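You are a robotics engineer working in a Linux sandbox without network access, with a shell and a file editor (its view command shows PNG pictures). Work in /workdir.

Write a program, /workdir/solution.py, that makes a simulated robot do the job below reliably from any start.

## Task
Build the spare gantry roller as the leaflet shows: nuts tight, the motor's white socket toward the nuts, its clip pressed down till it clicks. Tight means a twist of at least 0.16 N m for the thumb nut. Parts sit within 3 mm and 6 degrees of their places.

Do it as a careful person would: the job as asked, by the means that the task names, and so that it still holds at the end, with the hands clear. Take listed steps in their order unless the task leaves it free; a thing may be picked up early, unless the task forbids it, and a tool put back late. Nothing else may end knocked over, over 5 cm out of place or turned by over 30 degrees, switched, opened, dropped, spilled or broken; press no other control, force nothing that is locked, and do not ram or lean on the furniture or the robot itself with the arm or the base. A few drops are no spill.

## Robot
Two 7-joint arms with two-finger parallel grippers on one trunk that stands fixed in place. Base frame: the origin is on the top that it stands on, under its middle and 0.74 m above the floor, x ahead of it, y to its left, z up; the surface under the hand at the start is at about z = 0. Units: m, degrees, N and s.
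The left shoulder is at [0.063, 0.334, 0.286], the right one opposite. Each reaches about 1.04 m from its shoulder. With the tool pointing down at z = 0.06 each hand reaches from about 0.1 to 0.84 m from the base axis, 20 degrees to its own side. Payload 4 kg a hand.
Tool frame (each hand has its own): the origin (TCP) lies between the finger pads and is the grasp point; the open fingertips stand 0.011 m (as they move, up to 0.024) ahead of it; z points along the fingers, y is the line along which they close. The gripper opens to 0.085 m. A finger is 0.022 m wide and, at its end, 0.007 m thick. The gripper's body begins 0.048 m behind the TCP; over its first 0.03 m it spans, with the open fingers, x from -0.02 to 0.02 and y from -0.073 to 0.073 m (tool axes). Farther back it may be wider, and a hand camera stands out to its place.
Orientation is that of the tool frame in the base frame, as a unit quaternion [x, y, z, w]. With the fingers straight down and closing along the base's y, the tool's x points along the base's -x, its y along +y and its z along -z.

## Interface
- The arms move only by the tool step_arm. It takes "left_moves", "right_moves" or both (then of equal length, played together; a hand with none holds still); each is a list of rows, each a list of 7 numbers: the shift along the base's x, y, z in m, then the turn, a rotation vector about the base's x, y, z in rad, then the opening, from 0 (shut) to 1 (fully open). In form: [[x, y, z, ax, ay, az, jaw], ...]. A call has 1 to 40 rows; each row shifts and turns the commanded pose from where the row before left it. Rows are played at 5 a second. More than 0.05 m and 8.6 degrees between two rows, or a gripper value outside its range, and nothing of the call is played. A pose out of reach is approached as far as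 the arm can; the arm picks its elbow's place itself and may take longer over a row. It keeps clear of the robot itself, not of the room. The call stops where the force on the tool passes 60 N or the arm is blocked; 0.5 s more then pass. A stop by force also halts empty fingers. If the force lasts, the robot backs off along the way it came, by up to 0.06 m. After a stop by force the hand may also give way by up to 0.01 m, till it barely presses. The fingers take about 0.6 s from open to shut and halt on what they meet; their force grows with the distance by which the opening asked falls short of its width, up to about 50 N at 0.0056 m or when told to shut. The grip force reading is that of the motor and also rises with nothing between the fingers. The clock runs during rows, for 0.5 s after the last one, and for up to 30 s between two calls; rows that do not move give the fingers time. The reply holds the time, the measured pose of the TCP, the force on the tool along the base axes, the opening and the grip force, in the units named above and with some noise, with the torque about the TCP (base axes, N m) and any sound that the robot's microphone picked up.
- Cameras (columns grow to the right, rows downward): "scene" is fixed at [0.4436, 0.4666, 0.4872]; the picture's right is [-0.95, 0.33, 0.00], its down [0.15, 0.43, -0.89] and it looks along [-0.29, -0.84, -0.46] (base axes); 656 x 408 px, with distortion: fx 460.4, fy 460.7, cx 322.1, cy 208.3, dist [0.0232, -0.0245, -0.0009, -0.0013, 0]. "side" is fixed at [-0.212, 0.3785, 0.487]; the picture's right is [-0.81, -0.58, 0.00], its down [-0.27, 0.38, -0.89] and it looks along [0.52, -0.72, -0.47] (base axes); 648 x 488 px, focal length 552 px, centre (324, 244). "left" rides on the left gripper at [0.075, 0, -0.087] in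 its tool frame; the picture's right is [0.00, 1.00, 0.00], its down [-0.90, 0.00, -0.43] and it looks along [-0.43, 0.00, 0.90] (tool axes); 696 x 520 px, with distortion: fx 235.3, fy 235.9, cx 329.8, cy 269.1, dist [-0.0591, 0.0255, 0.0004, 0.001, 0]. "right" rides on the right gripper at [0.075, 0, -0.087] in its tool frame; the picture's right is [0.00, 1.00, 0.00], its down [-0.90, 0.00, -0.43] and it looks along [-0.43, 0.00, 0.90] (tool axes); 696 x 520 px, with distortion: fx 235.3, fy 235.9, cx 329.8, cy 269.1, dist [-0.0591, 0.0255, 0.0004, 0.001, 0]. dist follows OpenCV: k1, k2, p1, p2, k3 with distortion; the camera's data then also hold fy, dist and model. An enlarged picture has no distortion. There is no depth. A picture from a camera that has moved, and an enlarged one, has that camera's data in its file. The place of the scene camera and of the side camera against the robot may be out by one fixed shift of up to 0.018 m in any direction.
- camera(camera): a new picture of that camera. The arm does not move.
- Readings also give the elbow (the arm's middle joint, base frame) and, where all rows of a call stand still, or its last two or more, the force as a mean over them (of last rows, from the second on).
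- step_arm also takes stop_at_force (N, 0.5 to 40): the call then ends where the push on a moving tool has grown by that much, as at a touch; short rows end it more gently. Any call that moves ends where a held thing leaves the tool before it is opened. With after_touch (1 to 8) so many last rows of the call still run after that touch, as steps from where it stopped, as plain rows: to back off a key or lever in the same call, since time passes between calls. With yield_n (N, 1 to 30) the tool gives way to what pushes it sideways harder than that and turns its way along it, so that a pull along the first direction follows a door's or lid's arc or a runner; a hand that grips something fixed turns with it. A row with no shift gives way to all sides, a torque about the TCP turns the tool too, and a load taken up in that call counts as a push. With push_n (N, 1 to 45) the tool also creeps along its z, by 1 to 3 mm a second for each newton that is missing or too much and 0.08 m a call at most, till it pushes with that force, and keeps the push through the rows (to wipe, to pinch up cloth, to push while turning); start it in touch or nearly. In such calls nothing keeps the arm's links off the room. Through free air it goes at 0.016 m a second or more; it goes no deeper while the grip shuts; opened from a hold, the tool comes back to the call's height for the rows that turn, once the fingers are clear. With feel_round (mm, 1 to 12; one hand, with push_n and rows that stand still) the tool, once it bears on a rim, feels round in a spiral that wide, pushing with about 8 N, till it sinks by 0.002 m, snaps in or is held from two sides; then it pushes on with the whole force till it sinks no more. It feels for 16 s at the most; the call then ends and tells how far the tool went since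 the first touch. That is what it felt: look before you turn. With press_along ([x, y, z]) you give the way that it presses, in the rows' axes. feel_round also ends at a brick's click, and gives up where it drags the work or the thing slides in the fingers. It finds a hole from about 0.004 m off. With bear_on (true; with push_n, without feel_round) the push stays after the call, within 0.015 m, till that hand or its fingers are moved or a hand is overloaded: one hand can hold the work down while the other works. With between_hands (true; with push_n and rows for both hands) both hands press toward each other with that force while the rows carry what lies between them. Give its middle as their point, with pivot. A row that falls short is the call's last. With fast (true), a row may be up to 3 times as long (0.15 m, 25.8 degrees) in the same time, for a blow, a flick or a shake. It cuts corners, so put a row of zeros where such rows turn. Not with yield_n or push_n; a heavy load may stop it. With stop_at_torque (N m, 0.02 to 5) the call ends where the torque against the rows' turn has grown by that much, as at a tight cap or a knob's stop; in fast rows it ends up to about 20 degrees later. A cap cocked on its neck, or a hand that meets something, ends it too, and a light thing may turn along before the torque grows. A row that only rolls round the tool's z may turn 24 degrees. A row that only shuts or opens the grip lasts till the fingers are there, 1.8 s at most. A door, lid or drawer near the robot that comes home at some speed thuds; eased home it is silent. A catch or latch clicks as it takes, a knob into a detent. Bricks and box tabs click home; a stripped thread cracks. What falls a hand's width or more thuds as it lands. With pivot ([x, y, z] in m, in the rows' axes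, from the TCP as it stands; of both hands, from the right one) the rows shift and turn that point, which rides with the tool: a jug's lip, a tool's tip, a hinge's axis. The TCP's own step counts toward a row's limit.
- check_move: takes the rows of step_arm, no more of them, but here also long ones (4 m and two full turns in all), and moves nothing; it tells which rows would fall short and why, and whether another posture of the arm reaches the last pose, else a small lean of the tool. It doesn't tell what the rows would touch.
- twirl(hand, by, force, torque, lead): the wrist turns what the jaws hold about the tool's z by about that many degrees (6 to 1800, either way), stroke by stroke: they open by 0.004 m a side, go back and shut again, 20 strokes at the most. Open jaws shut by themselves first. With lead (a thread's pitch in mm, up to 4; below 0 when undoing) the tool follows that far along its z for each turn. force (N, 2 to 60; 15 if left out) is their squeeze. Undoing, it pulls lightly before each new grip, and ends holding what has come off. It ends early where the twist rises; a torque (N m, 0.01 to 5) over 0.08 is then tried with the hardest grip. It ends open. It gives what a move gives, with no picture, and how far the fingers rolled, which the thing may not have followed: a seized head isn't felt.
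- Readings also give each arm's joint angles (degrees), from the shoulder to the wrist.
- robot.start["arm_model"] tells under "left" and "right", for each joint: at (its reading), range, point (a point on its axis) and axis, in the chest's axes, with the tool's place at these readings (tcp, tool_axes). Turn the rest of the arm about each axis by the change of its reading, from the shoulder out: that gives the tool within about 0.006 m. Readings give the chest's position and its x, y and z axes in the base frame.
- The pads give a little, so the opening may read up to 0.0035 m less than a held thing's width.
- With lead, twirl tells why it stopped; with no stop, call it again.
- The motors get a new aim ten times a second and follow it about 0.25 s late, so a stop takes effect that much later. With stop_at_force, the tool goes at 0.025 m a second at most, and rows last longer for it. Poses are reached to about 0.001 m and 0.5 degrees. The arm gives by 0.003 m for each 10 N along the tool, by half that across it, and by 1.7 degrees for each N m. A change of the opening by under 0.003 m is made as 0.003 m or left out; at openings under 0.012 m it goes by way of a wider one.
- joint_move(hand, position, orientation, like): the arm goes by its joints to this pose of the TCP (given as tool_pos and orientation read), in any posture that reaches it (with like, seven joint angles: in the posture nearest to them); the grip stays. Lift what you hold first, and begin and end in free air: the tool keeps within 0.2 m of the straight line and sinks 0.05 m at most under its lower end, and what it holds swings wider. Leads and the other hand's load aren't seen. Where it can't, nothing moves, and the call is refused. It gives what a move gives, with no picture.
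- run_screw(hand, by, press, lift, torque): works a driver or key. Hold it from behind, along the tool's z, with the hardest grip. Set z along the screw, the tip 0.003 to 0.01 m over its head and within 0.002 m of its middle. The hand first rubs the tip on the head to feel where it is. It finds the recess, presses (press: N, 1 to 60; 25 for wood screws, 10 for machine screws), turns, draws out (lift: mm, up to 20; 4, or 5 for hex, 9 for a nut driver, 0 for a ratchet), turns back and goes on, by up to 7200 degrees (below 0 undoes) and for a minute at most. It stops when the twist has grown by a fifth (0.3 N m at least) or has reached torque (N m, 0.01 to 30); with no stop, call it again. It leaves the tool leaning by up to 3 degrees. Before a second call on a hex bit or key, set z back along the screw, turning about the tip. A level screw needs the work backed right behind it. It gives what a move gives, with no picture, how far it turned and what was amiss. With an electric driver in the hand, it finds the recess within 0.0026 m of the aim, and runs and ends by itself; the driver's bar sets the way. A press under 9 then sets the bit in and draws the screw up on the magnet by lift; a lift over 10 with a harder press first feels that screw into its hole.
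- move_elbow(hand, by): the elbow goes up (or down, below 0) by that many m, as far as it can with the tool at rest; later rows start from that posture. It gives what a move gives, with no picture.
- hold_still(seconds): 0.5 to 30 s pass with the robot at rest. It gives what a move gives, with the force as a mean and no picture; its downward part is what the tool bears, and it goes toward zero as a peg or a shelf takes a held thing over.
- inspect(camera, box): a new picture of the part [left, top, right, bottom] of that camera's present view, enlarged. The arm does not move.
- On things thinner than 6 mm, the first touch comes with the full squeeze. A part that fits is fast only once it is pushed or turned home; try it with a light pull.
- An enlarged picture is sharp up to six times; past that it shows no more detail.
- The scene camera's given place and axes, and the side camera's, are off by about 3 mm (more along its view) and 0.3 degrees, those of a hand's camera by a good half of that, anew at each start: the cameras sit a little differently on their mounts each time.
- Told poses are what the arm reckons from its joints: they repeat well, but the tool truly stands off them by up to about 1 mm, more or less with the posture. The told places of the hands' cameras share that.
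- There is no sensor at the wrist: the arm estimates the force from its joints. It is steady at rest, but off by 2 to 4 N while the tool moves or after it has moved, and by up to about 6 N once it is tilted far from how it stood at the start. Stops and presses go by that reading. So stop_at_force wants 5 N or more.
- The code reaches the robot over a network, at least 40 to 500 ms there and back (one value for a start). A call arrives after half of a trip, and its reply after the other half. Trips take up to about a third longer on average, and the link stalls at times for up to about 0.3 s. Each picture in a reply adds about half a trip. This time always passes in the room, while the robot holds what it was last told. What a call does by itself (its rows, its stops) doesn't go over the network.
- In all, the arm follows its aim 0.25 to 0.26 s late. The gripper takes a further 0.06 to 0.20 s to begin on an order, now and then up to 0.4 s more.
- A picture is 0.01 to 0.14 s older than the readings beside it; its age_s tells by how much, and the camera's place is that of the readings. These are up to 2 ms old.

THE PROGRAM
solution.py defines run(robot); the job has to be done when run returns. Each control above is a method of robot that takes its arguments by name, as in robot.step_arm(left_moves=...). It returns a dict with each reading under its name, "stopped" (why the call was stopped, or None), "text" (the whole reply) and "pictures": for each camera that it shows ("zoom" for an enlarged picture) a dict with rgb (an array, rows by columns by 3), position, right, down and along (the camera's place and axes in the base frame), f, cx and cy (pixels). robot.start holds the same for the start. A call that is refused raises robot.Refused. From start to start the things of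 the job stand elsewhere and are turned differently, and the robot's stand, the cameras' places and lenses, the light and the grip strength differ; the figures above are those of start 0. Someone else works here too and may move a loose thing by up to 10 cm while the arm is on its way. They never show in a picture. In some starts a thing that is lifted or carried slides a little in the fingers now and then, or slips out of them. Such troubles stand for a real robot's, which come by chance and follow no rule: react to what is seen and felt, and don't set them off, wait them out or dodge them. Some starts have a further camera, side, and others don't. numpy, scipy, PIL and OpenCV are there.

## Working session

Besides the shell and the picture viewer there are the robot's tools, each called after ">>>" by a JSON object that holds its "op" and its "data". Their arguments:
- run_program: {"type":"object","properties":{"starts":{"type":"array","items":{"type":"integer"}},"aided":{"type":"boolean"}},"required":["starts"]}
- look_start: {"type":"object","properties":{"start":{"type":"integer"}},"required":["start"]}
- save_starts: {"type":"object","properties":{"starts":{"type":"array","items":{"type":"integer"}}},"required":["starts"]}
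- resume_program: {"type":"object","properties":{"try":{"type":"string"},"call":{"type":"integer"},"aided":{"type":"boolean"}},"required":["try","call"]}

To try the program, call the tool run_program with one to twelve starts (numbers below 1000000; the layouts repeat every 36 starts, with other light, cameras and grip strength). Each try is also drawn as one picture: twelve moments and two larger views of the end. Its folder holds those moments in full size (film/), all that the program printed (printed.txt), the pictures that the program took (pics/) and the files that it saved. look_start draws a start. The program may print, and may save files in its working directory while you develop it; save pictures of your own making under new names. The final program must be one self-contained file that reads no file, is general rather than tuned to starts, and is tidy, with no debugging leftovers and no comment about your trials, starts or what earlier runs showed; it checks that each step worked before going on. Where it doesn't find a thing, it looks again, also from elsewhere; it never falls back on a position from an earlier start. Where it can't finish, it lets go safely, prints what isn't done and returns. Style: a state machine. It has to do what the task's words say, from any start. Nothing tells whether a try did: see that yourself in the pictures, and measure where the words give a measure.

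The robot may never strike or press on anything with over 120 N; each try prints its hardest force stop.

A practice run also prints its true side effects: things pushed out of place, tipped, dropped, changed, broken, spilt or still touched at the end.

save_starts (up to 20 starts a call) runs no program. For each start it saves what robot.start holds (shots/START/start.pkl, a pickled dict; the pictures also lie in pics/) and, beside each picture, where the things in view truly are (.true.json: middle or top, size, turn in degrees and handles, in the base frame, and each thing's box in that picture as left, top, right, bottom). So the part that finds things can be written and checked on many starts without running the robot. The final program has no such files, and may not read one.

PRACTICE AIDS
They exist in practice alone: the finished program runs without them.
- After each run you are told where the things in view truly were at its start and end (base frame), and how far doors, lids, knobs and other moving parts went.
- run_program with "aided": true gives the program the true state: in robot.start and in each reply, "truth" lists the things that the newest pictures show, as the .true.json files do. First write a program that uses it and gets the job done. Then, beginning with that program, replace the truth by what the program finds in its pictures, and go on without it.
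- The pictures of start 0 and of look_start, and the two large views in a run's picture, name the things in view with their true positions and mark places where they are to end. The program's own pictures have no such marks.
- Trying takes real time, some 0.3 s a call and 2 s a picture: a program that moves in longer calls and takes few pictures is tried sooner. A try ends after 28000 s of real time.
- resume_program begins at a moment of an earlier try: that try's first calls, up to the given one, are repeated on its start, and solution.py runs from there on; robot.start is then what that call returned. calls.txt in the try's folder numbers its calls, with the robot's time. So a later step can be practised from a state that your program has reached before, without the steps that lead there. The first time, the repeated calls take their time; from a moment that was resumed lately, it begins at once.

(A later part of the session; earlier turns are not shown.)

```bash
cd /workdir && cat src/a_geometry.py src/b_shapes.py
```

```text
"""Builds the spare gantry roller on its jig.

The parts are found by fitting their known shapes to the hand cameras' pictures.
A small planner picks the hand, the grip and the arm's posture, and a state
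machine takes every part through finding, picking, seating and checking.
Poses are 4 x 4 matrices in metres; the drawings of the parts are in millimetres.
"""
import copy
import functools
import itertools
from dataclasses import dataclass

import cv2
import numpy as np
from scipy import ndimage
from scipy.optimize import least_squares
from scipy.spatial import ConvexHull, cKDTree
from scipy.spatial.transform import Rotation

MM = 0.001
DEG = np.pi / 180
HANDS = ("left", "right")


# ---------------------------------------------------------------- geometry

def norm(vectors):
    return np.linalg.norm(vectors, axis=-1)


def unit(vectors):
    return vectors / (norm(vectors)[..., None] + 1e-12)


def frame(axes=np.eye(3), place=(0, 0, 0)):
    pose = np.eye(4)
    pose[:3, :3], pose[:3, 3] = axes, place
    return pose


def shift(x=0.0, y=0.0, z=0.0):
    return frame(place=(x, y, z))


def turn(axis, degrees):
    return frame(Rotation.from_euler(axis, degrees, degrees=True).as_matrix())


def inverse(pose):
    return frame(pose[:3, :3].T, -pose[:3, :3].T @ pose[:3, 3])


def carry(pose, points):
    return np.asarray(points) @ pose[:3, :3].T + pose[:3, 3]


def nudged(pose, step):
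    """The pose shifted by step[:3] and turned about its own origin by step[3:]."""
    return frame(Rotation.from_rotvec(step[3:]).as_matrix() @ pose[:3, :3], pose[:3, 3] + step[:3])


def step_between(start, end):
    spin = Rotation.from_matrix(end[:3, :3] @ start[:3, :3].T).as_rotvec()
    return np.r_[end[:3, 3] - start[:3, 3], spin]


def circle(radius, x=0.0, y=0.0, count=64):
    angles = np.arange(count) * 2 * np.pi / count
    return np.c_[x + radius * np.cos(angles), y + radius * np.sin(angles)]


def rectangle(x0, x1, y0, y1):
    return np.array([(x1, y0), (x1, y1), (x0, y1), (x0, y0)], float)


def octagon(half, cut):
    far = half - cut
    return np.array([(half, -far), (half, far), (far, half), (-far, half),
                     (-half, far), (-half, -far), (-far, -half), (far, -half)])


def rounded(corners, radii, count=8):
    """A convex, anticlockwise polygon with its corners rounded off."""
    corners = np.asarray(corners, float)
    outward = unit(np.roll(corners, -1, 0) - corners)[:, ::-1] * (1, -1)
    arcs = []
    for corner, radius, before, after in zip(corners, radii, np.roll(outward, 1, 0), outward):
        middle = corner - radius * (before + after) / (1 + before @ after)
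        angles = np.arctan2(before[1], before[0]) + np.linspace(0, np.arccos(before @ after), count)
        arcs.append(middle + radius * np.c_[np.cos(angles), np.sin(angles)])
    return np.vstack(arcs)


def raised(outline, z):
    return np.c_[outline, np.full(len(outline), z)]


class Solid:
    """A convex body, kept as its corners and the planes that bound it."""

    def __init__(self, corners, planes=None):
        self.corners = np.asarray(corners, float)
        if planes is None:
            planes = np.unique(ConvexHull(self.corners).equations.round(6), axis=0)
        self.planes = planes
        self.middle = (self.corners.min(0) + self.corners.max(0)) / 2
        self.radius = norm(self.corners - self.middle).max()

    def moved(self, pose):
        return Solid(carry(pose, self.corners), self.planes @ inverse(pose))

    def distance(self, points):
        return (points @ self.planes[:, :3].T + self.planes[:, 3]).max(-1)

    def blocks(self, points, eye, inset):
        """Which of the sight lines from the eye to the points pass through the body."""
        near = points @ self.planes[:, :3].T + self.planes[:, 3] + inset
        far = self.planes[:, :3] @ eye + self.planes[:, 3] + inset
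        crossing = near / np.where(near == far, 1e-12, near - far)
        enters = np.where(near > 0, np.where(far > 0, np.inf, crossing), 0).max(1)
        return enters < np.where(far > 0, crossing, 1).min(1)


def prism(outline, z0, z1):
    """The solid over a convex outline; all in millimetres."""
    return Solid(np.vstack([raised(outline, z0), raised(outline, z1)]) * MM)


def box(x0, x1, y0, y1, z0, z1):
    return prism(rectangle(x0, x1, y0, y1), z0, z1)


def hidden(points, eye, solids, inset=-MM):
    result = np.zeros(len(points), bool)
    sights = unit(points - eye)
    for solid in solids:
        offset = solid.middle - eye
        close = offset @ offset - (sights @ offset) ** 2 < (solid.radius + abs(inset)) ** 2
        close = np.flatnonzero(close & ~result)
        if len(close):
            result[close] = solid.blocks(points[close], eye, inset)
    return result


def distance_to(solids, points, cap):
    """Distance from each point to the nearest solid, at most cap."""
    result = np.full(len(points), float(cap))
    for solid in solids:
        close = np.flatnonzero(((points - solid.middle) ** 2).sum(1) < (solid.radius + cap) ** 2)
        if len(close):
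            result[close] = np.minimum(result[close], solid.distance(points[close]))
    return result


# ---------------------------------------------------------------- drawings of the parts

GREY, BLUE, ORANGE, DARK, WOOD, TABLE = range(6)
UP, DOWN, OUT, IN = (0, 1), (0, -1), (1, 0), (-1, 0)


class Shape:
    """A thing as a camera sees it: edges, coloured patches and convex solids.

    An edge sample lies between two faces. It counts in full where just one of
    them is turned to the camera, and by its crease weight where both are.
    """

    def __init__(self, name, pitch):
        self.name, self.pitch = name, pitch
        self.rims = np.zeros((0, 13))
        self.patches = np.zeros((0, 7))
        self.barrels, self.solids = [], []

    def _add(self, points, tangents, face, other_face, crease):
        columns = [np.broadcast_to(c, points.shape) for c in (points * MM, tangents, face, other_face)]
        self.rims = np.vstack([self.rims, np.c_[np.hstack(columns), np.full(len(points), crease)]])

    def line(self, start, end, face, other_face=None, crease=1.0):
        start, end = np.array(start, float), np.array(end, float)
        count = max(2, int(norm(end - start) / self.pitch))
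        points = start + np.outer((np.arange(count) + 0.5) / count, end - start)
        self._add(points, unit(end - start), face, face if other_face is None else other_face, crease)

    def loop(self, outline, z, face, other_face=None, crease=1.0):
        """A closed edge at height z; the faces' normals are (outward, upward) pairs."""
        sides = np.roll(outline, -1, 0) - outline
        walked = np.r_[0, np.cumsum(norm(sides))]
        count = max(10, int(walked[-1] / self.pitch))
        at = (np.arange(count) + 0.5) * walked[-1] / count
        side = np.searchsorted(walked, at) - 1
        along = unit(sides)[side]
        points = outline[side] + along * (at - walked[side])[:, None]
        faces = [raised(along[:, ::-1] * (out, -out), up) for out, up in (face, other_face or face)]
        self._add(raised(points, z), raised(along, 0), *faces, crease)

    def block(self, outline, z0, z1, top=0.5, bottom=0.5, uprights=None):
        """A prism; top, bottom and uprights are crease weights, None for no such edges."""
        self.solids.append(prism(outline[::max(1, len(outline) // 16)], z0, z1))
        for z, face, crease in ((z1, UP, top), (z0, DOWN, bottom)):
            if crease is not None:
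                self.loop(outline, z, face, OUT, crease)
        if uprights is not None:
            outward = raised(unit(np.roll(outline, -1, 0) - outline)[:, ::-1] * (1, -1), 0)
            for corner, before, after in zip(outline, np.roll(outward, 1, 0), outward):
                self.line((*corner, z0), (*corner, z1), before, after, uprights)

    def barrel(self, radius, z0, z1, x=0.0, y=0.0):
        """A cylinder's two flanks, which wander with the viewpoint."""
        heights = np.linspace(z0, z1, max(3, int((z1 - z0) / self.pitch))) * MM
        self.barrels.append((np.array([x, y]) * MM, radius * MM, heights))

    def paint(self, colour, points, face):
        points = np.asarray(points, float) * MM
        self.patches = np.vstack([self.patches, np.c_[points, np.broadcast_to(face, points.shape),
                                                     np.full(len(points), colour)]])

    def placed(self, pose):
        return [solid.moved(pose) for solid in self.solids]

    def edges(self, pose, eye, blockers=()):
        """Points, tangents and weights of the edges that the eye sees, in the shape's frame."""
        own_eye = carry(inverse(pose), eye)
        sights = unit(own_eye - self.rims[:, :3])
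        facing = sum(((self.rims[:, k:k + 3] * sights).sum(1) > 0.05).astype(int) for k in (6, 9))
        rows = [np.c_[self.rims[:, :6], np.choose(facing, [0.0, 1.0, self.rims[:, 12]])]]
        for middle, radius, heights in self.barrels:
            offset = own_eye[:2] - middle
            if norm(offset) > 0.15 * norm(own_eye):
                bearing, spread = np.arctan2(offset[1], offset[0]), np.arccos(radius / norm(offset))
                for angle in (bearing - spread, bearing + spread):
                    x, y = middle + radius * np.array([np.cos(angle), np.sin(angle)])
                    rows.append([(x, y, z, 0, 0, 1, 1) for z in heights])
        rows = np.vstack(rows)
        rows = rows[rows[:, 6] > 0]
        rows = rows[self._in_sight(rows[:, :3], pose, eye, blockers)]
        return rows[:, :3], rows[:, 3:6], rows[:, 6]

    def colours(self, pose, eye, blockers=()):
        sights = unit(carry(inverse(pose), eye) - self.patches[:, :3])
        rows = self.patches[(self.patches[:, 3:6] * sights).sum(1) > 0.3]
        rows = rows[self._in_sight(rows[:, :3], pose, eye, blockers)]
        return rows[:, :3], rows[:, 6].astype(int)

    def _in_sight(self, points, pose, eye, blockers):
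        free = ~hidden(points, carry(inverse(pose), eye), self.solids, 0.9 * MM)
        return free & ~hidden(carry(pose, points), eye, blockers, -0.3 * MM)


BOLTS = ((0, 42), (0, -42), (-51.5, 0))
PINS = ((26.27, 14), (26.27, -14))
BOLT_TIP, PIN_TIP = 65.6, 49.8
SEAT_X = 47.4


def draw_jig():
    """Origin on the bench between the two side bolts, x toward the motor's end."""
    jig = Shape("jig", 4)
    jig.block(rounded(rectangle(-81.7, 86.3, -85, 85), [12.2] * 4), 0, 12, top=0.7, bottom=0.2)
    base = [(73.87, -28.14), (73.87, 28.14), (-2.64, 62.34), (-79.08, 0), (-2.64, -62.34)]
    jig.block(rounded(base, [6.8, 6.8, 18.06, 17.5, 18.06]), 11.6, 14.9, top=0)
    for x, y in BOLTS:
        jig.solids.append(prism(circle(4, x, y, 8), 15, BOLT_TIP))
        jig.loop(circle(3, x, y), BOLT_TIP, UP)
        jig.barrel(4, 48, 63, x, y)
    for x, y in PINS:
        jig.solids += [prism(circle(5, x, y, 8), 15, 30), prism(circle(2.4, x, y, 8), 30, PIN_TIP)]
        jig.barrel(2.4, 42, 48, x, y)
    jig.paint(WOOD, [(x, y, 12) for x in (-65, -35, 0, 35, 70) for y in (-73, 73)], (0, 0, 1))
    jig.paint(WOOD, [(x, y, 12) for x in (-65, 72) for y in (-47, 47)], (0, 0, 1))
    jig.paint(DARK, [(x, y, 15) for x in (-25, 0, 45, 62) for y in (-20, 0, 20)], (0, 0, 1))
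    return jig


def draw_leaflet():
    """Origin in the middle of the lower edge; only the foot's edges and colours are drawn."""
    leaflet = Shape("leaflet", 5)
    slope = np.array([0.5, 0, 0.866])
    ends = np.array([(0, 210, 1), (0, -210, 1)])
    leaflet.line(*ends, (0, 0, 1))
    for end in ends:
        leaflet.line(end, end + 50 * slope, (0, 0, 1))
    leaflet.solids.append(Solid(np.vstack([ends, ends + 318 * slope, ends + (190, 0, 0)]) * MM))
    leaflet.paint(GREY, [(7, y, 12) for y in np.linspace(-200, 200, 15)], (0, 0, 1))
    leaflet.paint(TABLE, [(-10, y, 0) for y in np.linspace(-200, 200, 11)], (0, 0, 1))
    leaflet.paint(TABLE, [(x, y, 0) for x in (0, 5) for y in (-222, 222)], (0, 0, 1))
    return leaflet


def draw_both_ends(shape, half_height, rims, patches):
    """Rims as (radius, depth, face, other face, crease) and patches as (colour, radius)."""
    for side in (1, -1):
        for radius, depth, face, other, crease in rims:
            shape.loop(circle(radius), side * (half_height - depth),
                       (face[0], side * face[1]), (other[0], side * other[1]), crease)
        for colour, radius in patches:
            shape.paint(colour, raised(circle(radius, count=10), side * half_height), (0, 0, side))


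BEVEL, COUNTERSINK = (0.7, 0.7), (-0.7, 0.7)


def draw_spacer():
    spacer = Shape("spacer", 1.2)
    spacer.solids.append(prism(circle(8, count=12), -5, 5))
    draw_both_ends(spacer, 5, [(8, 0.7, BEVEL, OUT, 0.3), (7.3, 0, UP, BEVEL, 0.2),
                               (5, 0, UP, COUNTERSINK, 0.3), (4.2, 0.7, COUNTERSINK, IN, 0.8)], [(GREY, 6.2)])
    spacer.barrel(8, -3.5, 3.5)
    for face in raised(circle(1, count=8), 0):
        spacer.paint(GREY, [8 * face], face)
    return spacer


def draw_idler():
    idler = Shape("idler", 1.2)
    idler.solids += [prism(circle(radius, count=12), z0, z1) for radius, z0, z1 in ((9, 4, 6), (6.5, -6, 6), (9, -6, -4))]
    draw_both_ends(idler, 6, [(9, 0, UP, OUT, 0.7), (4.75, 0, UP, UP, 0.6), (4.25, 0, UP, UP, 0.6),
                              (2.45, 0, UP, IN, 1.5)], [(GREY, 7), (GREY, 3.4)])
    idler.loop(circle(9), -5, UP, OUT, 0)
    idler.loop(circle(9), 5, DOWN, OUT, 0)
    return idler


def draw_wheel():
    wheel = Shape("wheel", 2)
    wheel.solids += [prism(circle(radius, count=16), z0, z1)
                     for radius, z0, z1 in ((16.9, 4.5, 7), (13, -7, 7), (16.9, -7, -4.5))]
    draw_both_ends(wheel, 7, [(16.9, 0.6, BEVEL, OUT, 0.2), (10.8, 0, UP, UP, 1), (9.1, 0, UP, UP, 1),
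                              (5.9, 0, UP, UP, 1), (4.2, 0, UP, IN, 0.5)], [(ORANGE, 13), (ORANGE, 15), (DARK, 7.5)])
    for face in raised(circle(1, count=8), 0):
        wheel.paint(ORANGE, [14 * face], face)
    return wheel


def draw_nut():
    """The brass insert shows at +z; the ten lobes are left out of the outline."""
    nut = Shape("nut", 1.2)
    nut.solids += [prism(circle(14.2, count=16), -3.7, 9), prism(circle(9, count=12), -9, -3.7)]
    nut.loop(circle(7), 9, UP, UP, 1)
    nut.loop(circle(4.45), 9, UP, COUNTERSINK, 1)
    nut.loop(circle(13.5, count=20), 8, UP, OUT, 0)
    nut.rims[-70:, 12] = 0
    nut.paint(BLUE, raised(circle(10, count=12), 9), (0, 0, 1))
    nut.paint(ORANGE, raised(circle(5.7, count=6), 9), (0, 0, 1))
    return nut


def draw_plate():
    """Origin on the top face, between the side holes; axes as on the jig."""
    plate = Shape("plate", 3)
    corners = [(73.5, -28), (73.5, 28), (-2.6, 61.7), (-78, 0), (-2.6, -61.7)]
    plate.block(rounded(corners, [6, 6, 17.3, 17, 17.3]), -8.8, 0, top=0.4, bottom=0.4)
    for x, y in BOLTS:
        plate.loop(circle(4.3, x, y), 0, UP, UP, 1.5)
    plate.loop(circle(11.6, SEAT_X, 0), 0, UP, UP, 0.7)
    plate.loop(rectangle(SEAT_X - 24.65, SEAT_X + 24.65, -28.5, 28.5), 9.2, UP, OUT, 0.6)
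    for side in (1, -1):
        near, far = sorted(SEAT_X + side * np.array([21.5, 24.65]))
        plate.solids.append(box(near, far, -28.5, 28.5, -2, 9.2))
        plate.solids.append(box(SEAT_X - 24.65, SEAT_X + 24.65, *sorted((side * 25.2, side * 28.5)), -2, 9.2))
        plate.line((SEAT_X + side * 21.5, -20, 9.2), (SEAT_X + side * 21.5, 20, 9.2), (0, 0, 1), crease=0.6)
        plate.line((SEAT_X - 9, side * 25.2, 9.2), (SEAT_X + 9, side * 25.2, 9.2), (0, 0, 1), crease=0.6)
    plate.solids.append(box(-28, 15, -4, 4, -2, 12))
    plate.paint(GREY, [(x, side * y, 0) for side in (1, -1) for x, y in
                       ((-62, 2), (-42, 14), (-25, 28), (-20, 14), (0, 16), (-10, 44), (0, 30), (13, 44), (30, 38))], (0, 0, 1))
    return plate


def draw_motor():
    """Origin in the middle of the front face, z toward the back, the socket on the -x side."""
    motor = Shape("motor", 2.5)
    motor.block(octagon(20.9, 2.7), 0, 9, top=None, bottom=0.1, uprights=0)
    motor.block(octagon(20.5, 5), 9, 38, top=None, bottom=None, uprights=0)
    motor.block(octagon(20.9, 2.7), 38, 48, top=0.1, bottom=None, uprights=0)
    motor.solids += [prism(circle(7.9, count=10), -28, 0), box(-26.9, -20, -8, 8, 36, 46)]
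    motor.barrel(7.9, -24, -11)
    for x, y in itertools.product((15.5, -15.5), repeat=2):
        motor.loop(circle(2.8, x, y), 48, UP)
    motor.loop(rectangle(5, 17.5, -11.5, 11.5), 48, UP)
    for y in (-8, 8):
        motor.line((-26.9, y, 37), (-26.9, y, 45), (-1, 0, 0), (0, np.sign(y), 0), 0.4)
        motor.line((-26, y, 46), (-21.5, y, 46), (0, 0, 1), (0, np.sign(y), 0), 0.4)
    for z, face in ((36, -1), (46, 1)):
        motor.line((-26.9, -7, z), (-26.9, 7, z), (-1, 0, 0), (0, 0, face), 0.4)
    motor.paint(GREY, [(-24, y, 46) for y in (-5, 0, 5)] + [(16, y, 48) for y in (-9, 0, 9)], (0, 0, 1))
    motor.paint(DARK, [(x, y, 48) for x in (-15, -7, 0) for y in (-9, 9)], (0, 0, 1))
    motor.paint(GREY, [(-26.9, y, z) for y in (-7, 0, 7) for z in (36.7, 45.3)], (-1, 0, 0))
    for face, across in zip(raised(circle(1, count=4), 0), raised(np.roll(circle(1, count=4), 1, 0), 0)):
        motor.paint(DARK, [20.6 * face + k * across + (0, 0, z) for k in (-12, 12) for z in (5, 24, 43)], face)
        motor.paint(GREY, [7 * face + (0, 0, -14)], face)
    for y in (-8, 8):
        motor.paint(GREY, [(-24, y, z) for z in (38, 41, 44)], (0, np.sign(y), 0))
    return motor


def draw_clip():
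    """Origin between the tips of the legs, z toward the bridge, y from leg to leg."""
    clip = Shape("clip", 2)
    outer, inner, top, under, half = 24.65, 21.75, 52.2, 48.3, 9.9
    clip.solids += [box(-half, half, inner, outer, 0, top), box(-half, half, -outer, -inner, 0, top),
                    box(-half, half, -outer, outer, under, top)]
    for x, side in itertools.product((1, -1), repeat=2):
        flank = (x, 0, 0)
        clip.line((x * half, side * outer, 3), (x * half, side * outer, top - 3), flank, (0, side, 0), 0.4)
        clip.line((x * half, side * inner, 3), (x * half, side * inner, under - 8), flank, (0, -side, 0), 0.4)
        clip.line((x * half, side, top), (x * half, side * (outer - 3), top), flank, (0, 0, 1), 0.4)
        clip.line((x * half, 0, under), (x * half, side * 11, under), flank, (0, 0, -1), 0.4)
        clip.paint(BLUE, [(x * half, side * 23.2, z) for z in (6, 18, 30, 42)] + [(x * half, side * 10, 50.2)], flank)
        clip.paint(BLUE, [(x * 5, side * outer, z) for z in (10, 40)], (0, side, 0))
        clip.paint(BLUE, [(x * 5, side * inner, z) for z in (10, 30)], (0, -side, 0))
        clip.paint(BLUE, [(x * 5, side * y, top) for y in (6, 18)], (0, 0, 1))
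        clip.line((x, side * outer, top - 0.6), (x * 9, side * outer, top - 0.6), (0, side, 0), (0, 0, 1), 0.2)
        clip.line((x, side * 23.2, 0), (x * 9, side * 23.2, 0), (0, side, 0.1), (0, -side, 0.1))
    return clip


JIG, LEAFLET = draw_jig(), draw_leaflet()
SPACER, IDLER, WHEEL, NUT = draw_spacer(), draw_idler(), draw_wheel(), draw_nut()
PLATE, MOTOR, CLIP = draw_plate(), draw_motor(), draw_clip()
```

```bash
cd /workdir && cat src/c_vision.py src/d_arms.py
```

```text
# ---------------------------------------------------------------- seeing

def sample(image, pixels):
    """The image at an array of (column, row) places, which count from the picture's corner."""
    flat = (pixels.reshape(-1, 2) - 0.5).astype(np.float32)
    padded = np.pad(flat, ((0, -len(flat) % 512), (0, 0))).reshape(-1, 512, 2)
    values = cv2.remap(image, padded, None, cv2.INTER_LINEAR, borderMode=cv2.BORDER_REPLICATE)
    return values.reshape(-1, *image.shape[2:])[:len(flat)].reshape(*pixels.shape[:-1], *image.shape[2:])


def tints(rgb):
    """Warmth, greenness and brightness, all as logarithms."""
    red, green, blue = np.moveaxis(np.log(np.asarray(rgb, np.float32) + 6), -1, 0)
    return np.stack([red - blue, 2 * green - red - blue, (red + green + blue) / 3], -1)


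def bench_tint(rgb):
    """The commonest brown of a picture that shows much of the bench."""
    values = tints(cv2.GaussianBlur(rgb, (0, 0), 1.5)[::3, ::3]).reshape(-1, 3)
    brown = values[(values[:, 0] > 0.33) & (values[:, 0] < 1.0) & (values[:, 2] > 3.6)]
    return np.median(brown if len(brown) > 100 else values, axis=0)


def likeness(tint):
    """How well each tint, taken relative to the bench's, matches each of the named colours."""
    def over(value, limit, width):
        return np.clip(0.5 + (value - limit) / width, 0, 1)

    warm, green, level = np.moveaxis(tint, -1, 0)
    neutral = over(warm, -0.88, 0.15) * over(-warm, 0.28, 0.15)
    return np.stack([
        neutral * over(level, -0.45, 0.4),
        over(-warm, 0.82, 0.2) * over(level, -1.1, 0.4),
        over(warm, 0.25, 0.2),
        np.maximum(over(-level, 0.8, 0.4), neutral * over(-level, -0.1, 0.4)),
        over(warm, -0.4, 0.15) * over(-warm, 0.05, 0.1) * over(level, 0.1, 0.3),
        over(-abs(warm), -0.21, 0.1) * over(-abs(green), -0.17, 0.1) * over(level, -1.3, 0.4),
    ], -1).astype(np.float32)


class View:
    """One picture, with its camera's pose corrected by the mount's calibration."""

    def __init__(self, picture, mount=np.eye(4), bench=None, blockers=()):
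        self.rgb = picture["rgb"]
        axes = np.array([picture[name] for name in ("right", "down", "along")]).T
        self.told = frame(Rotation.from_matrix(axes).as_matrix(), picture["position"])
        self.focal = np.array([picture["f"], picture.get("fy", picture["f"])])
        self.centre = np.array([picture["cx"], picture["cy"]])
        self.lens = np.array(picture.get("dist", np.zeros(5)), float)
        self.size = np.array(self.rgb.shape[1::-1])
        self.bench = bench_tint(self.rgb) if bench is None else bench
        self.blockers = list(blockers)
        self._tones = {}
        self.remount(mount)

    def remount(self, mount):
        self.pose = self.told @ mount
        self.eye = self.pose[:3, 3]

    def project(self, points):
        local = (points - self.eye) @ self.pose[:3, :3]
        flat = local[..., :2] / np.maximum(local[..., 2:], 1e-4)
        if self.lens.any():
            k1, k2, p1, p2, k3 = self.lens
            square = np.minimum((flat ** 2).sum(-1, keepdims=True), 4)
            radial = 1 + square * (k1 + square * (k2 + square * k3))
            skew = 2 * np.clip(flat @ (p2, p1), -0.1, 0.1)[..., None]
            flat = flat * (radial + skew) + square * (p2, p1)
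        return flat * self.focal + self.centre

    def inside(self, pixels, margin=2):
        return ((pixels > margin) & (pixels < self.size - margin)).all(-1)

    def pixel_size(self, point):
        return max((point - self.eye) @ self.pose[:3, 2], 0.02) / self.focal[0]

    def tone(self, blur):
        """The picture's square root, blurred by about so many pixels, and its slope noise."""
        level = int(np.clip(round(2 * np.log2(blur)), -1, 8))
        if level not in self._tones:
            image = cv2.GaussianBlur(np.sqrt(self.rgb.astype(np.float32)), (0, 0), 2 ** (level / 2))
            noise = np.median(norm(image[::4, 2::4] - image[::4, :-2:4])) / 2
            self._tones[level] = image, noise + 0.02 / 2 ** (level / 2)
        return self._tones[level]

    def colours_at(self, pixels, blur):
        return likeness(tints(sample(self.tone(blur)[0], pixels) ** 2) - self.bench)

    def match(self, points, tangents, reach):
        """Looks across each edge sample for the picture's edge: place, normal and trust."""
        pixels = self.project(points)
        along = unit(self.project(points + 1e-4 * tangents) - pixels)
        across = along[:, ::-1] * (1, -1)
        reach = max(reach / self.pixel_size(points.mean(0)), 1.2)
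        stride = max(0.5, reach / 6)
        image, noise = self.tone(1.5 * stride)
        offsets = np.arange(-11, 12) * stride
        lanes = np.array([-2, 0, 2]) * stride
        strips = sample(image, pixels[:, None, None] + offsets[:, None] * across[:, None, None]
                        + lanes[:, None, None] * along[:, None, None])
        profile = strips.mean(1)
        slope = norm(profile[:, 2:] - profile[:, :-2]) / (2 * stride)
        askew = norm(strips[:, 2] - strips[:, 0])[:, 2:-2] / (4 * stride)
        before, peak, after = slope[:, :-2], slope[:, 1:-1], slope[:, 2:]
        trust = peak ** 2 / (peak ** 2 + 6 * askew ** 2 + (3 * noise) ** 2) * (peak >= before) * (peak > after)
        merit = trust * peak ** 0.4 * np.exp(-0.5 * (offsets[2:-2] / reach) ** 2)
        best = np.arange(len(points)), merit.argmax(1)
        bend = np.minimum(before[best] - 2 * peak[best] + after[best], -1e-9)
        offset = offsets[2:-2][best[1]] + stride * np.clip((before[best] - after[best]) / (2 * bend), -0.5, 0.5)
        return pixels + offset[:, None] * across, across, trust[best]

    def chart(self, xs, ys, height, blockers):
        """The picture laid flat on a level plane, as layers of edge direction and of colour."""
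        grain = xs[1] - xs[0]
        points = np.stack(np.broadcast_arrays(xs[:, None], ys[None, :], height), -1)
        pixels = self.project(points)
        seen = self.inside(pixels)
        if not seen.any():
            return None
        blur = 0.55 * grain / self.pixel_size(points[seen].mean(0))
        image = sample(self.tone(blur)[0], pixels)
        seen[seen] = ~hidden(points[seen], self.eye, blockers)
        slope_x, slope_y = np.gradient(image, axis=(0, 1))
        xx, yy, xy = (cv2.GaussianBlur((a * b).sum(-1), (0, 0), 0.7)
                      for a, b in ((slope_x, slope_x), (slope_y, slope_y), (slope_x, slope_y)))
        strength = xx + yy + 0.3 ** 2
        colours = np.moveaxis(likeness(tints(image ** 2) - self.bench), -1, 0)
        return np.concatenate([[(yy - xx) / strength, -2 * xy / strength], colours]) * seen


def search(views, shape, poses, reach, grain, blockers=(), count=1):
    """Slides the shape over level planes, in each of the poses, by up to reach in x and y.

    Returns the best few (score, pose) pairs that lie apart from each other.
    """
    middle = poses[0][:3, 3]
    body = np.vstack([solid.corners for solid in shape.solids])
    height = np.percentile(carry(poses[0], shape.rims[:, :3])[:, 2], 75)
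    spans = np.ceil(np.broadcast_to(reach, 2) / grain).astype(int)
    rim = int((1.3 * norm(body).max() + max(norm(pose[:2, 3] - middle[:2]) for pose in poses)) / grain) + 2
    xs, ys = (centre + np.arange(-span - rim, span + rim + 1) * grain for centre, span in zip(middle, spans))
    rows, columns = 2 * spans + 1
    scores = np.zeros((len(poses), rows, columns), np.float32)
    for view in views:
        layers = view.chart(xs, ys, height, [*view.blockers, *blockers])
        if layers is None:
            continue

        def cells(points):
            flat = view.eye + (points - view.eye) * ((height - view.eye[2]) / (points[:, 2:] - view.eye[2]))
            return (flat[:, :2] - middle[:2]) / grain + rim

        for pose, score in zip(poses, scores):
            points, tangents, weights = shape.edges(pose, view.eye)
            thin = slice(None, None, max(1, len(points) // 90))
            points, tangents, weights = carry(pose, points[thin]), tangents[thin] @ pose[:3, :3].T, weights[thin]
            places = cells(points)
            along = cells(points + 1e-4 * tangents) - places
            angles = 2 * np.arctan2(along[:, 1], along[:, 0])
            spots, colours = shape.colours(pose, view.eye)
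            weights = 0.65 * weights / max(weights.sum(), 1)
            terms = [*zip(itertools.repeat(0), places, weights * np.cos(angles)),
                     *zip(itertools.repeat(1), places, weights * np.sin(angles)),
                     *zip(2 + colours, cells(carry(pose, spots)), itertools.repeat(0.35 / max(len(spots), 1)))]
            for layer, (row, column), weight in terms:
                row, column = int(round(row)), int(round(column))
                if 0 <= row <= 2 * rim and 0 <= column <= 2 * rim:
                    score += np.float32(weight) * layers[layer, row:row + rows, column:column + columns]
    best, which = scores.max(0) / len(views), scores.argmax(0)
    apart = int(0.5 * norm(body).max() / grain) + 1
    found = []
    for _ in range(count):
        row, column = np.unravel_index(best.argmax(), best.shape)
        offset = (np.array([row, column]) - spans) * grain
        found.append((float(best[row, column]), shift(*offset) @ poses[which[row, column]]))
        best[max(row - apart, 0):row + apart + 1, max(column - apart, 0):column + apart + 1] = -1
    return found


@dataclass
class Fit:
    pose: np.ndarray
    support: float = 0.0    # share of the expected edges that the pictures show
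    colour: float = 0.0     # share of the patches that have the expected colour
    seen: float = 0.0       # share of the thing's edges that lie in plain view

    @property
    def score(self):
        return self.support * (0.4 + 0.6 * self.colour) * min(1.0, 0.4 + self.seen)


def leeway(sideways, vertical, tilt, yaw):
    """How far a fit may be expected to move a pose, from millimetres and degrees."""
    return np.array([sideways * MM, sideways * MM, vertical * MM, tilt * DEG, tilt * DEG, yaw * DEG])


def fit(views, shape, guess, slack, reaches, blockers=()):
    """Pulls the shape's edges onto the pictures' edges, within ever smaller reaches (mm)."""
    pose, matches, seen = guess, [], 0.0
    for reach in np.array(reaches) * MM:
        matches, seen = [], 0.0
        for view in views:
            points, tangents, weights = shape.edges(pose, view.eye)
            world = carry(pose, points)
            keep = view.inside(view.project(world), 4)
            keep &= ~hidden(world, view.eye, [*view.blockers, *blockers], -0.3 * MM)
            if keep.sum() >= 8:
                seen = max(seen, weights[keep].sum() / weights.sum())
                matches.append((view, points[keep], weights[keep],
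                                *view.match(world[keep], tangents[keep] @ pose[:3, :3].T, reach)))
        for _ in range(3):
            stiffness = np.diag(slack ** -2.0)
            pull = stiffness @ step_between(pose, guess)
            for view, points, weights, places, across, trust in matches:
                world = carry(pose, points)
                pixels = view.project(world)
                size = view.pixel_size(pose[:3, 3])
                gaps = ((places - pixels) * across).sum(1) * size
                slopes = ((view.project(world + 1e-5 * np.eye(3)[:, None]) - pixels) * across).sum(2).T * size / 1e-5
                slopes = np.c_[slopes, np.cross(world - pose[:3, 3], slopes)]
                spread = max(reach / 3, size / 2)
                firmness = weights * trust / (spread ** 2 + gaps ** 2) * min(1, 60 / len(points))
                stiffness += slopes.T @ (slopes * firmness[:, None])
                pull += slopes.T @ (firmness * gaps)
            pose = nudged(pose, np.linalg.solve(stiffness, pull))
    if not matches:
        return Fit(guess)
    shown, expected, colours = 0.0, 0.0, []
    for view, points, weights, places, across, trust in matches:
        size = view.pixel_size(pose[:3, 3])
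        gaps = ((places - view.project(carry(pose, points))) * across).sum(1) * size
        shown += (weights * trust * np.exp(-0.5 * (gaps / np.hypot(0.25 * MM, 0.6 * size)) ** 2)).sum()
        expected += weights.sum()
        spots, wanted = shape.colours(pose, view.eye, [*view.blockers, *blockers])
        pixels = view.project(carry(pose, spots))
        keep = view.inside(pixels)
        if keep.any():
            colours += list(view.colours_at(pixels[keep], 0.5 * MM / size)[np.arange(keep.sum()), wanted[keep]])
    return Fit(pose, shown / expected, np.mean(colours) if colours else 0.5, seen)


# ---------------------------------------------------------------- the robot

class Trouble(Exception):
    """A step did not work out."""


FULL_GAP = 0.0853
POINT_DOWN = np.diag([-1.0, 1, -1, 1])
STAR = unit(np.array([way for way in itertools.product((-1.0, 0, 1), repeat=3) if any(way)]))
WRIST_BALLS = np.array(
    [(0, 0, z, 44) for z in (-112, -135, -160, -190, -220, -250, -280)] + [(-41, 0, z, 19) for z in (-86, -101, -116)]
    + [(81, 0, -97, 24), (55, 0, -100, 18)] + [(58, y, z, 27) for y in (-26, 0, 26) for z in (-140, -165)]) * MM


def fingertip(gap):
    """How far the fingertips stand ahead of the TCP."""
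    return 0.011 + 0.93 * (np.sqrt(0.057 ** 2 - (gap / 2 - 0.005) ** 2) - 0.0429)


@functools.lru_cache(maxsize=None)
def gripper(gap_mm):
    """The gripper at an opening, in the tool frame: as solids and as balls (x, y, z, radius)."""
    inner, tip, link = gap_mm / 2, fingertip(gap_mm * MM) / MM, 62 + 11 * gap_mm / 85
    sections = np.array([(11, inner, inner + 7, tip), (11, inner, inner + 7, tip - 5),
                         (11, inner, inner + 12, tip - 7), (11, inner, inner + 18, tip - 34),
                         (15, inner + 2, inner + 28, tip - 42), (19, 8, link, -65), (19, 0, link, -90)])
    solids, balls = [box(-20, 20, -40, 40, -92, -48)], [WRIST_BALLS]
    for side, (lower, upper) in itertools.product((1, -1), zip(sections, sections[1:])):
        ends = [raised(rectangle(-half, half, y0, y1), z) * (1, side, 1) * MM for half, y0, y1, z in (lower, upper)]
        solids.append(Solid(np.vstack(ends)))
        spacing, radius = (6, 0) if upper[3] > tip - 35 else (14, 2 * MM)
        for share in np.arange(0, 1, 1 / np.ceil((lower[3] - upper[3]) / spacing / 1.5)):
            corners = ends[0] + share * (ends[1] - ends[0])
            for a, b in zip(corners, np.roll(corners, 1, 0)):
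                points = np.linspace(a, b, int(np.ceil(norm(b - a) / MM / spacing)), endpoint=False)
                balls.append(raised(points, radius))
    return solids, np.vstack(balls)


def rod(start, end, radius):
    return Solid(np.vstack([start + radius * STAR, end + radius * STAR]))


def turns(axis, angles):
    skew = np.cross(np.eye(3), axis)
    angles = np.asarray(angles)[..., None, None]
    return np.eye(3) + np.sin(angles) * skew + (1 - np.cos(angles)) * (skew @ skew)


class Arm:
    """The kinematics of one arm. Joint angles are in degrees, one posture to a row."""

    def __init__(self, model, chest):
        points = np.array([*model["point"], model["tcp"]]) + chest
        axes, tool = unit(np.array(model["axis"], float)), np.array(model["tool_axes"]).T
        for j, angle in enumerate(model["at"]):
            back = turns(axes[j], -angle * DEG)
            points[j + 1:] = (points[j + 1:] - points[j]) @ back.T + points[j]
            axes[j + 1:] = axes[j + 1:] @ back.T
            tool = back @ tool
        self.points, self.axes, self.tool = points, axes.round(), tool.round()
        self.limits = np.array(model["range"])
        self.shoulder = np.array([*points[0, :2], points[1, 2]])
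        self.upper, self.fore, self.wrist = np.diff(points[1::2, 2])

    def chain(self, joints):
        """The joints' places with the TCP last, the joints' axes, and the tool's axes."""
        joints = np.atleast_2d(joints) * DEG
        spin, places, axes = np.eye(3), [np.tile(self.points[0], (len(joints), 1))], []
        for j in range(7):
            spin = spin @ turns(self.axes[j], joints[:, j])
            axes.append(spin @ self.axes[j])
            places.append(places[-1] + spin @ (self.points[j + 1] - self.points[j]))
        return np.stack(places, 1), np.stack(axes, 1), spin @ self.tool

    def tool_pose(self, joints):
        places, _, tools = self.chain(joints)
        return frame(tools[0], places[0, 7])

    def solve(self, joints, pose):
        """The postures nearest to the given ones that reach the pose, and whether they do."""
        for _ in range(5):
            places, axes, tools = self.chain(joints)
            spin = Rotation.from_matrix(pose[:3, :3] @ tools.transpose(0, 2, 1)).as_rotvec()
            error = np.c_[pose[:3, 3] - places[:, 7], spin]
            rates = np.concatenate([np.cross(axes, places[:, 7:] - places[:, :7]), axes], 2)
            normal = rates.transpose(0, 2, 1) @ rates + 1e-5 * np.eye(6)
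            joints = joints + (rates @ np.linalg.solve(normal, error[..., None]))[..., 0] / DEG
        return joints, norm(error) < 2e-3

    def postures(self, pose, swivels=np.arange(-60, 61, 12.0)):
        """Elbow-up postures for the pose, and how far each swings the elbow aside."""
        span = pose[:3, 3] - pose[:3, 2] * self.wrist - self.shoulder
        length, along = norm(span), unit(span)
        if not self.upper - self.fore + 0.01 < length < self.upper + self.fore - 0.012:
            return np.zeros((0, 7)), np.zeros(0)
        ahead = (self.upper ** 2 - self.fore ** 2 + length ** 2) / (2 * length)
        side = unit(np.cross((0, 0, 1), along))
        aside = np.outer(np.cos(swivels * DEG), np.cross(along, side)) + np.outer(np.sin(swivels * DEG), side)
        elbows = np.tile(ahead * along + np.sqrt(self.upper ** 2 - ahead ** 2) * aside, (2, 1))
        lean = np.repeat((1, -1), len(swivels))
        y_axis, z_axis = np.eye(3)[1:]
        first = np.arctan2(lean * elbows[:, 1], lean * elbows[:, 0])
        second = lean * np.arccos(np.clip(elbows[:, 2] / self.upper, -1, 1))
        spin = turns(z_axis, first) @ turns(y_axis, second)
        fore = np.einsum("nji,nj->ni", spin, span - elbows)
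        third, fourth = np.arctan2(fore[:, 1], fore[:, 0]), np.arccos(np.clip(fore[:, 2] / self.fore, -1, 1))
        rest = (spin @ turns(z_axis, third) @ turns(y_axis, fourth)).transpose(0, 2, 1) @ pose[:3, :3] @ self.tool.T
        joints = np.c_[first, second, third, fourth, np.arctan2(rest[:, 1, 2], rest[:, 0, 2]),
                       np.arccos(np.clip(rest[:, 2, 2], -1, 1)), np.arctan2(rest[:, 2, 1], -rest[:, 2, 0])]
        joints, reached = self.solve(joints / DEG * self.axes.sum(1), pose)
        keep = reached & (self.slack(joints) > 1.5) & (abs(joints[:, 2]) < 120)
        return joints[keep], abs(np.tile(swivels, 2))[keep]

    def slack(self, joints):
        return np.minimum(joints - self.limits[:, 0], self.limits[:, 1] - joints).min(-1)

    def balls(self, joints, tool_balls):
        """Centres and radii of balls that cover the links and the given balls of the tool."""
        places, _, tools = self.chain(joints)
        links = [places[:, a] + share * (places[:, b] - places[:, a])
                 for a, b, shares in ((1, 3, (0.45, 0.6, 0.75, 0.88, 1)), (3, 5, (0.17, 0.34, 0.5, 0.67, 0.84, 1)))
                 for share in shares]
        held = tool_balls[:, :3] @ tools.transpose(0, 2, 1) + places[:, 7:]
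        radii = np.r_[0.06, 0.06, 0.064, 0.07, 0.075, 0.07, 0.06, 0.055, 0.055, 0.06, 0.062, tool_balls[:, 3]]
        return np.concatenate([np.stack(links, 1), held], 1), radii

    def solids(self, joints):
        places, _, tools = self.chain(joints)
        shoulder, elbow, wrist, tcp = places[0, 1::2]
        ahead, camera = tools[0, :, 2], tools[0, :, 0]
        return [rod(shoulder, elbow, 0.066), rod(elbow, wrist, 0.06), rod(wrist, tcp - 0.1 * ahead, 0.05),
                rod(tcp - 0.15 * ahead + 0.03 * camera, tcp - 0.04 * ahead, 0.075)]


class Link:
    """The line to the robot, with its latest readings."""

    def __init__(self, robot):
        self.robot, self.readings = robot, dict(robot.start)

    def call(self, control, **arguments):
        try:
            reply = getattr(self.robot, control)(**arguments)
        except self.robot.Refused as refusal:
            raise Trouble(f"{control} was refused: {refusal}") from refusal
        self.readings.update(reply)
        return reply


class Hand:
    """One arm with its gripper and its camera."""

    def __init__(self, name, link):
        self.name, self.link = name, link
        start = link.robot.start
        self.arm = Arm(start["arm_model"][name], np.array(start["chest position"]))
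        self.jaw = min(1.0, self.gap / FULL_GAP)
        self.first_view = View(start["pictures"][name], blockers=self.solids())
        self.camera = inverse(self.pose) @ self.first_view.told
        self.mount, self.calibrated = np.eye(4), False

    def reading(self, name):
        return np.array(self.link.readings[f"{self.name}_{name}"], float)

    @property
    def pose(self):
        return frame(Rotation.from_quat(self.reading("orientation")).as_matrix(), self.reading("tool_pos"))

    @property
    def joints(self):
        return self.reading("joint angles")

    @property
    def gap(self):
        return float(self.reading("finger_gap"))

    def solids(self, pose=None, gap=None):
        parts = gripper(round((self.gap if gap is None else gap) / MM))[0]
        return [solid.moved(self.pose if pose is None else pose) for solid in parts]

    def rows(self, start, goal, pace):
        step = step_between(start, goal)
        count = int(np.ceil(max(norm(step[:3]) / pace, norm(step[3:]) / (5 * DEG), 1)))
        return [[*map(float, step / count), self.jaw]] * count

    def play(self, rows, **options):
        """Plays rows; returns the first reply that tells of a stop, or else the last."""
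        for first in range(0, len(rows), 40):
            reply = self.link.call("step_arm", **{self.name + "_moves": rows[first:first + 40]}, **options)
            if reply["stopped"]:
                break
        return reply

    def still(self, count):
        return [[0.0] * 6 + [self.jaw]] * count

    def move(self, *legs, **options):
        """Moves straight through (pose, metres per row) legs and lets the arm settle."""
        poses = [self.pose] + [pose for pose, _ in legs]
        rows = [row for start, (goal, pace) in zip(poses, legs) for row in self.rows(start, goal, pace)]
        return self.play(rows + self.still(2), **options)

    def set_gap(self, gap):
        self.jaw = float(np.clip(gap / FULL_GAP, 0, 1))
        return self.play(self.still(3))

    def swing(self, pose, joints):
        reply = self.link.call("joint_move", hand=self.name, position=pose[:3, 3].tolist(), like=joints.tolist(),
                               orientation=Rotation.from_matrix(pose[:3, :3]).as_quat().tolist())
        if reply["stopped"]:
            raise Trouble(f"the {self.name} arm was stopped: {reply['stopped']}")

    def settle(self):
        self.link.call("hold_still", seconds=0.5)

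    def viewpoint(self, pose):
        """The camera as it would stand at a pose of the tool, for planning a picture."""
        view = copy.copy(self.first_view)
        view.told = pose @ self.camera
        view.remount(self.mount)
        return view

    def window(self, points):
        """The box, shaped like the picture and at least a sixth of it, that holds the points."""
        view = self.viewpoint(self.pose)
        pixels = view.project(points)
        half = view.size * np.clip((np.ptp(pixels, axis=0) / view.size).max(), 1 / 6, 1) / 2
        middle = np.clip((pixels.min(0) + pixels.max(0)) / 2, half, view.size - half)
        return np.r_[middle - half, middle + half]

    def picture(self, window=None, blockers=()):
        if window is None:
            picture = self.link.call("camera", camera=self.name)["pictures"][self.name]
        else:
            corners = [int(round(value)) for value in window]
            picture = self.link.call("inspect", camera=self.name, box=corners)["pictures"]["zoom"]
        return View(picture, self.mount, self.first_view.bench, [*self.solids(), *blockers])
```

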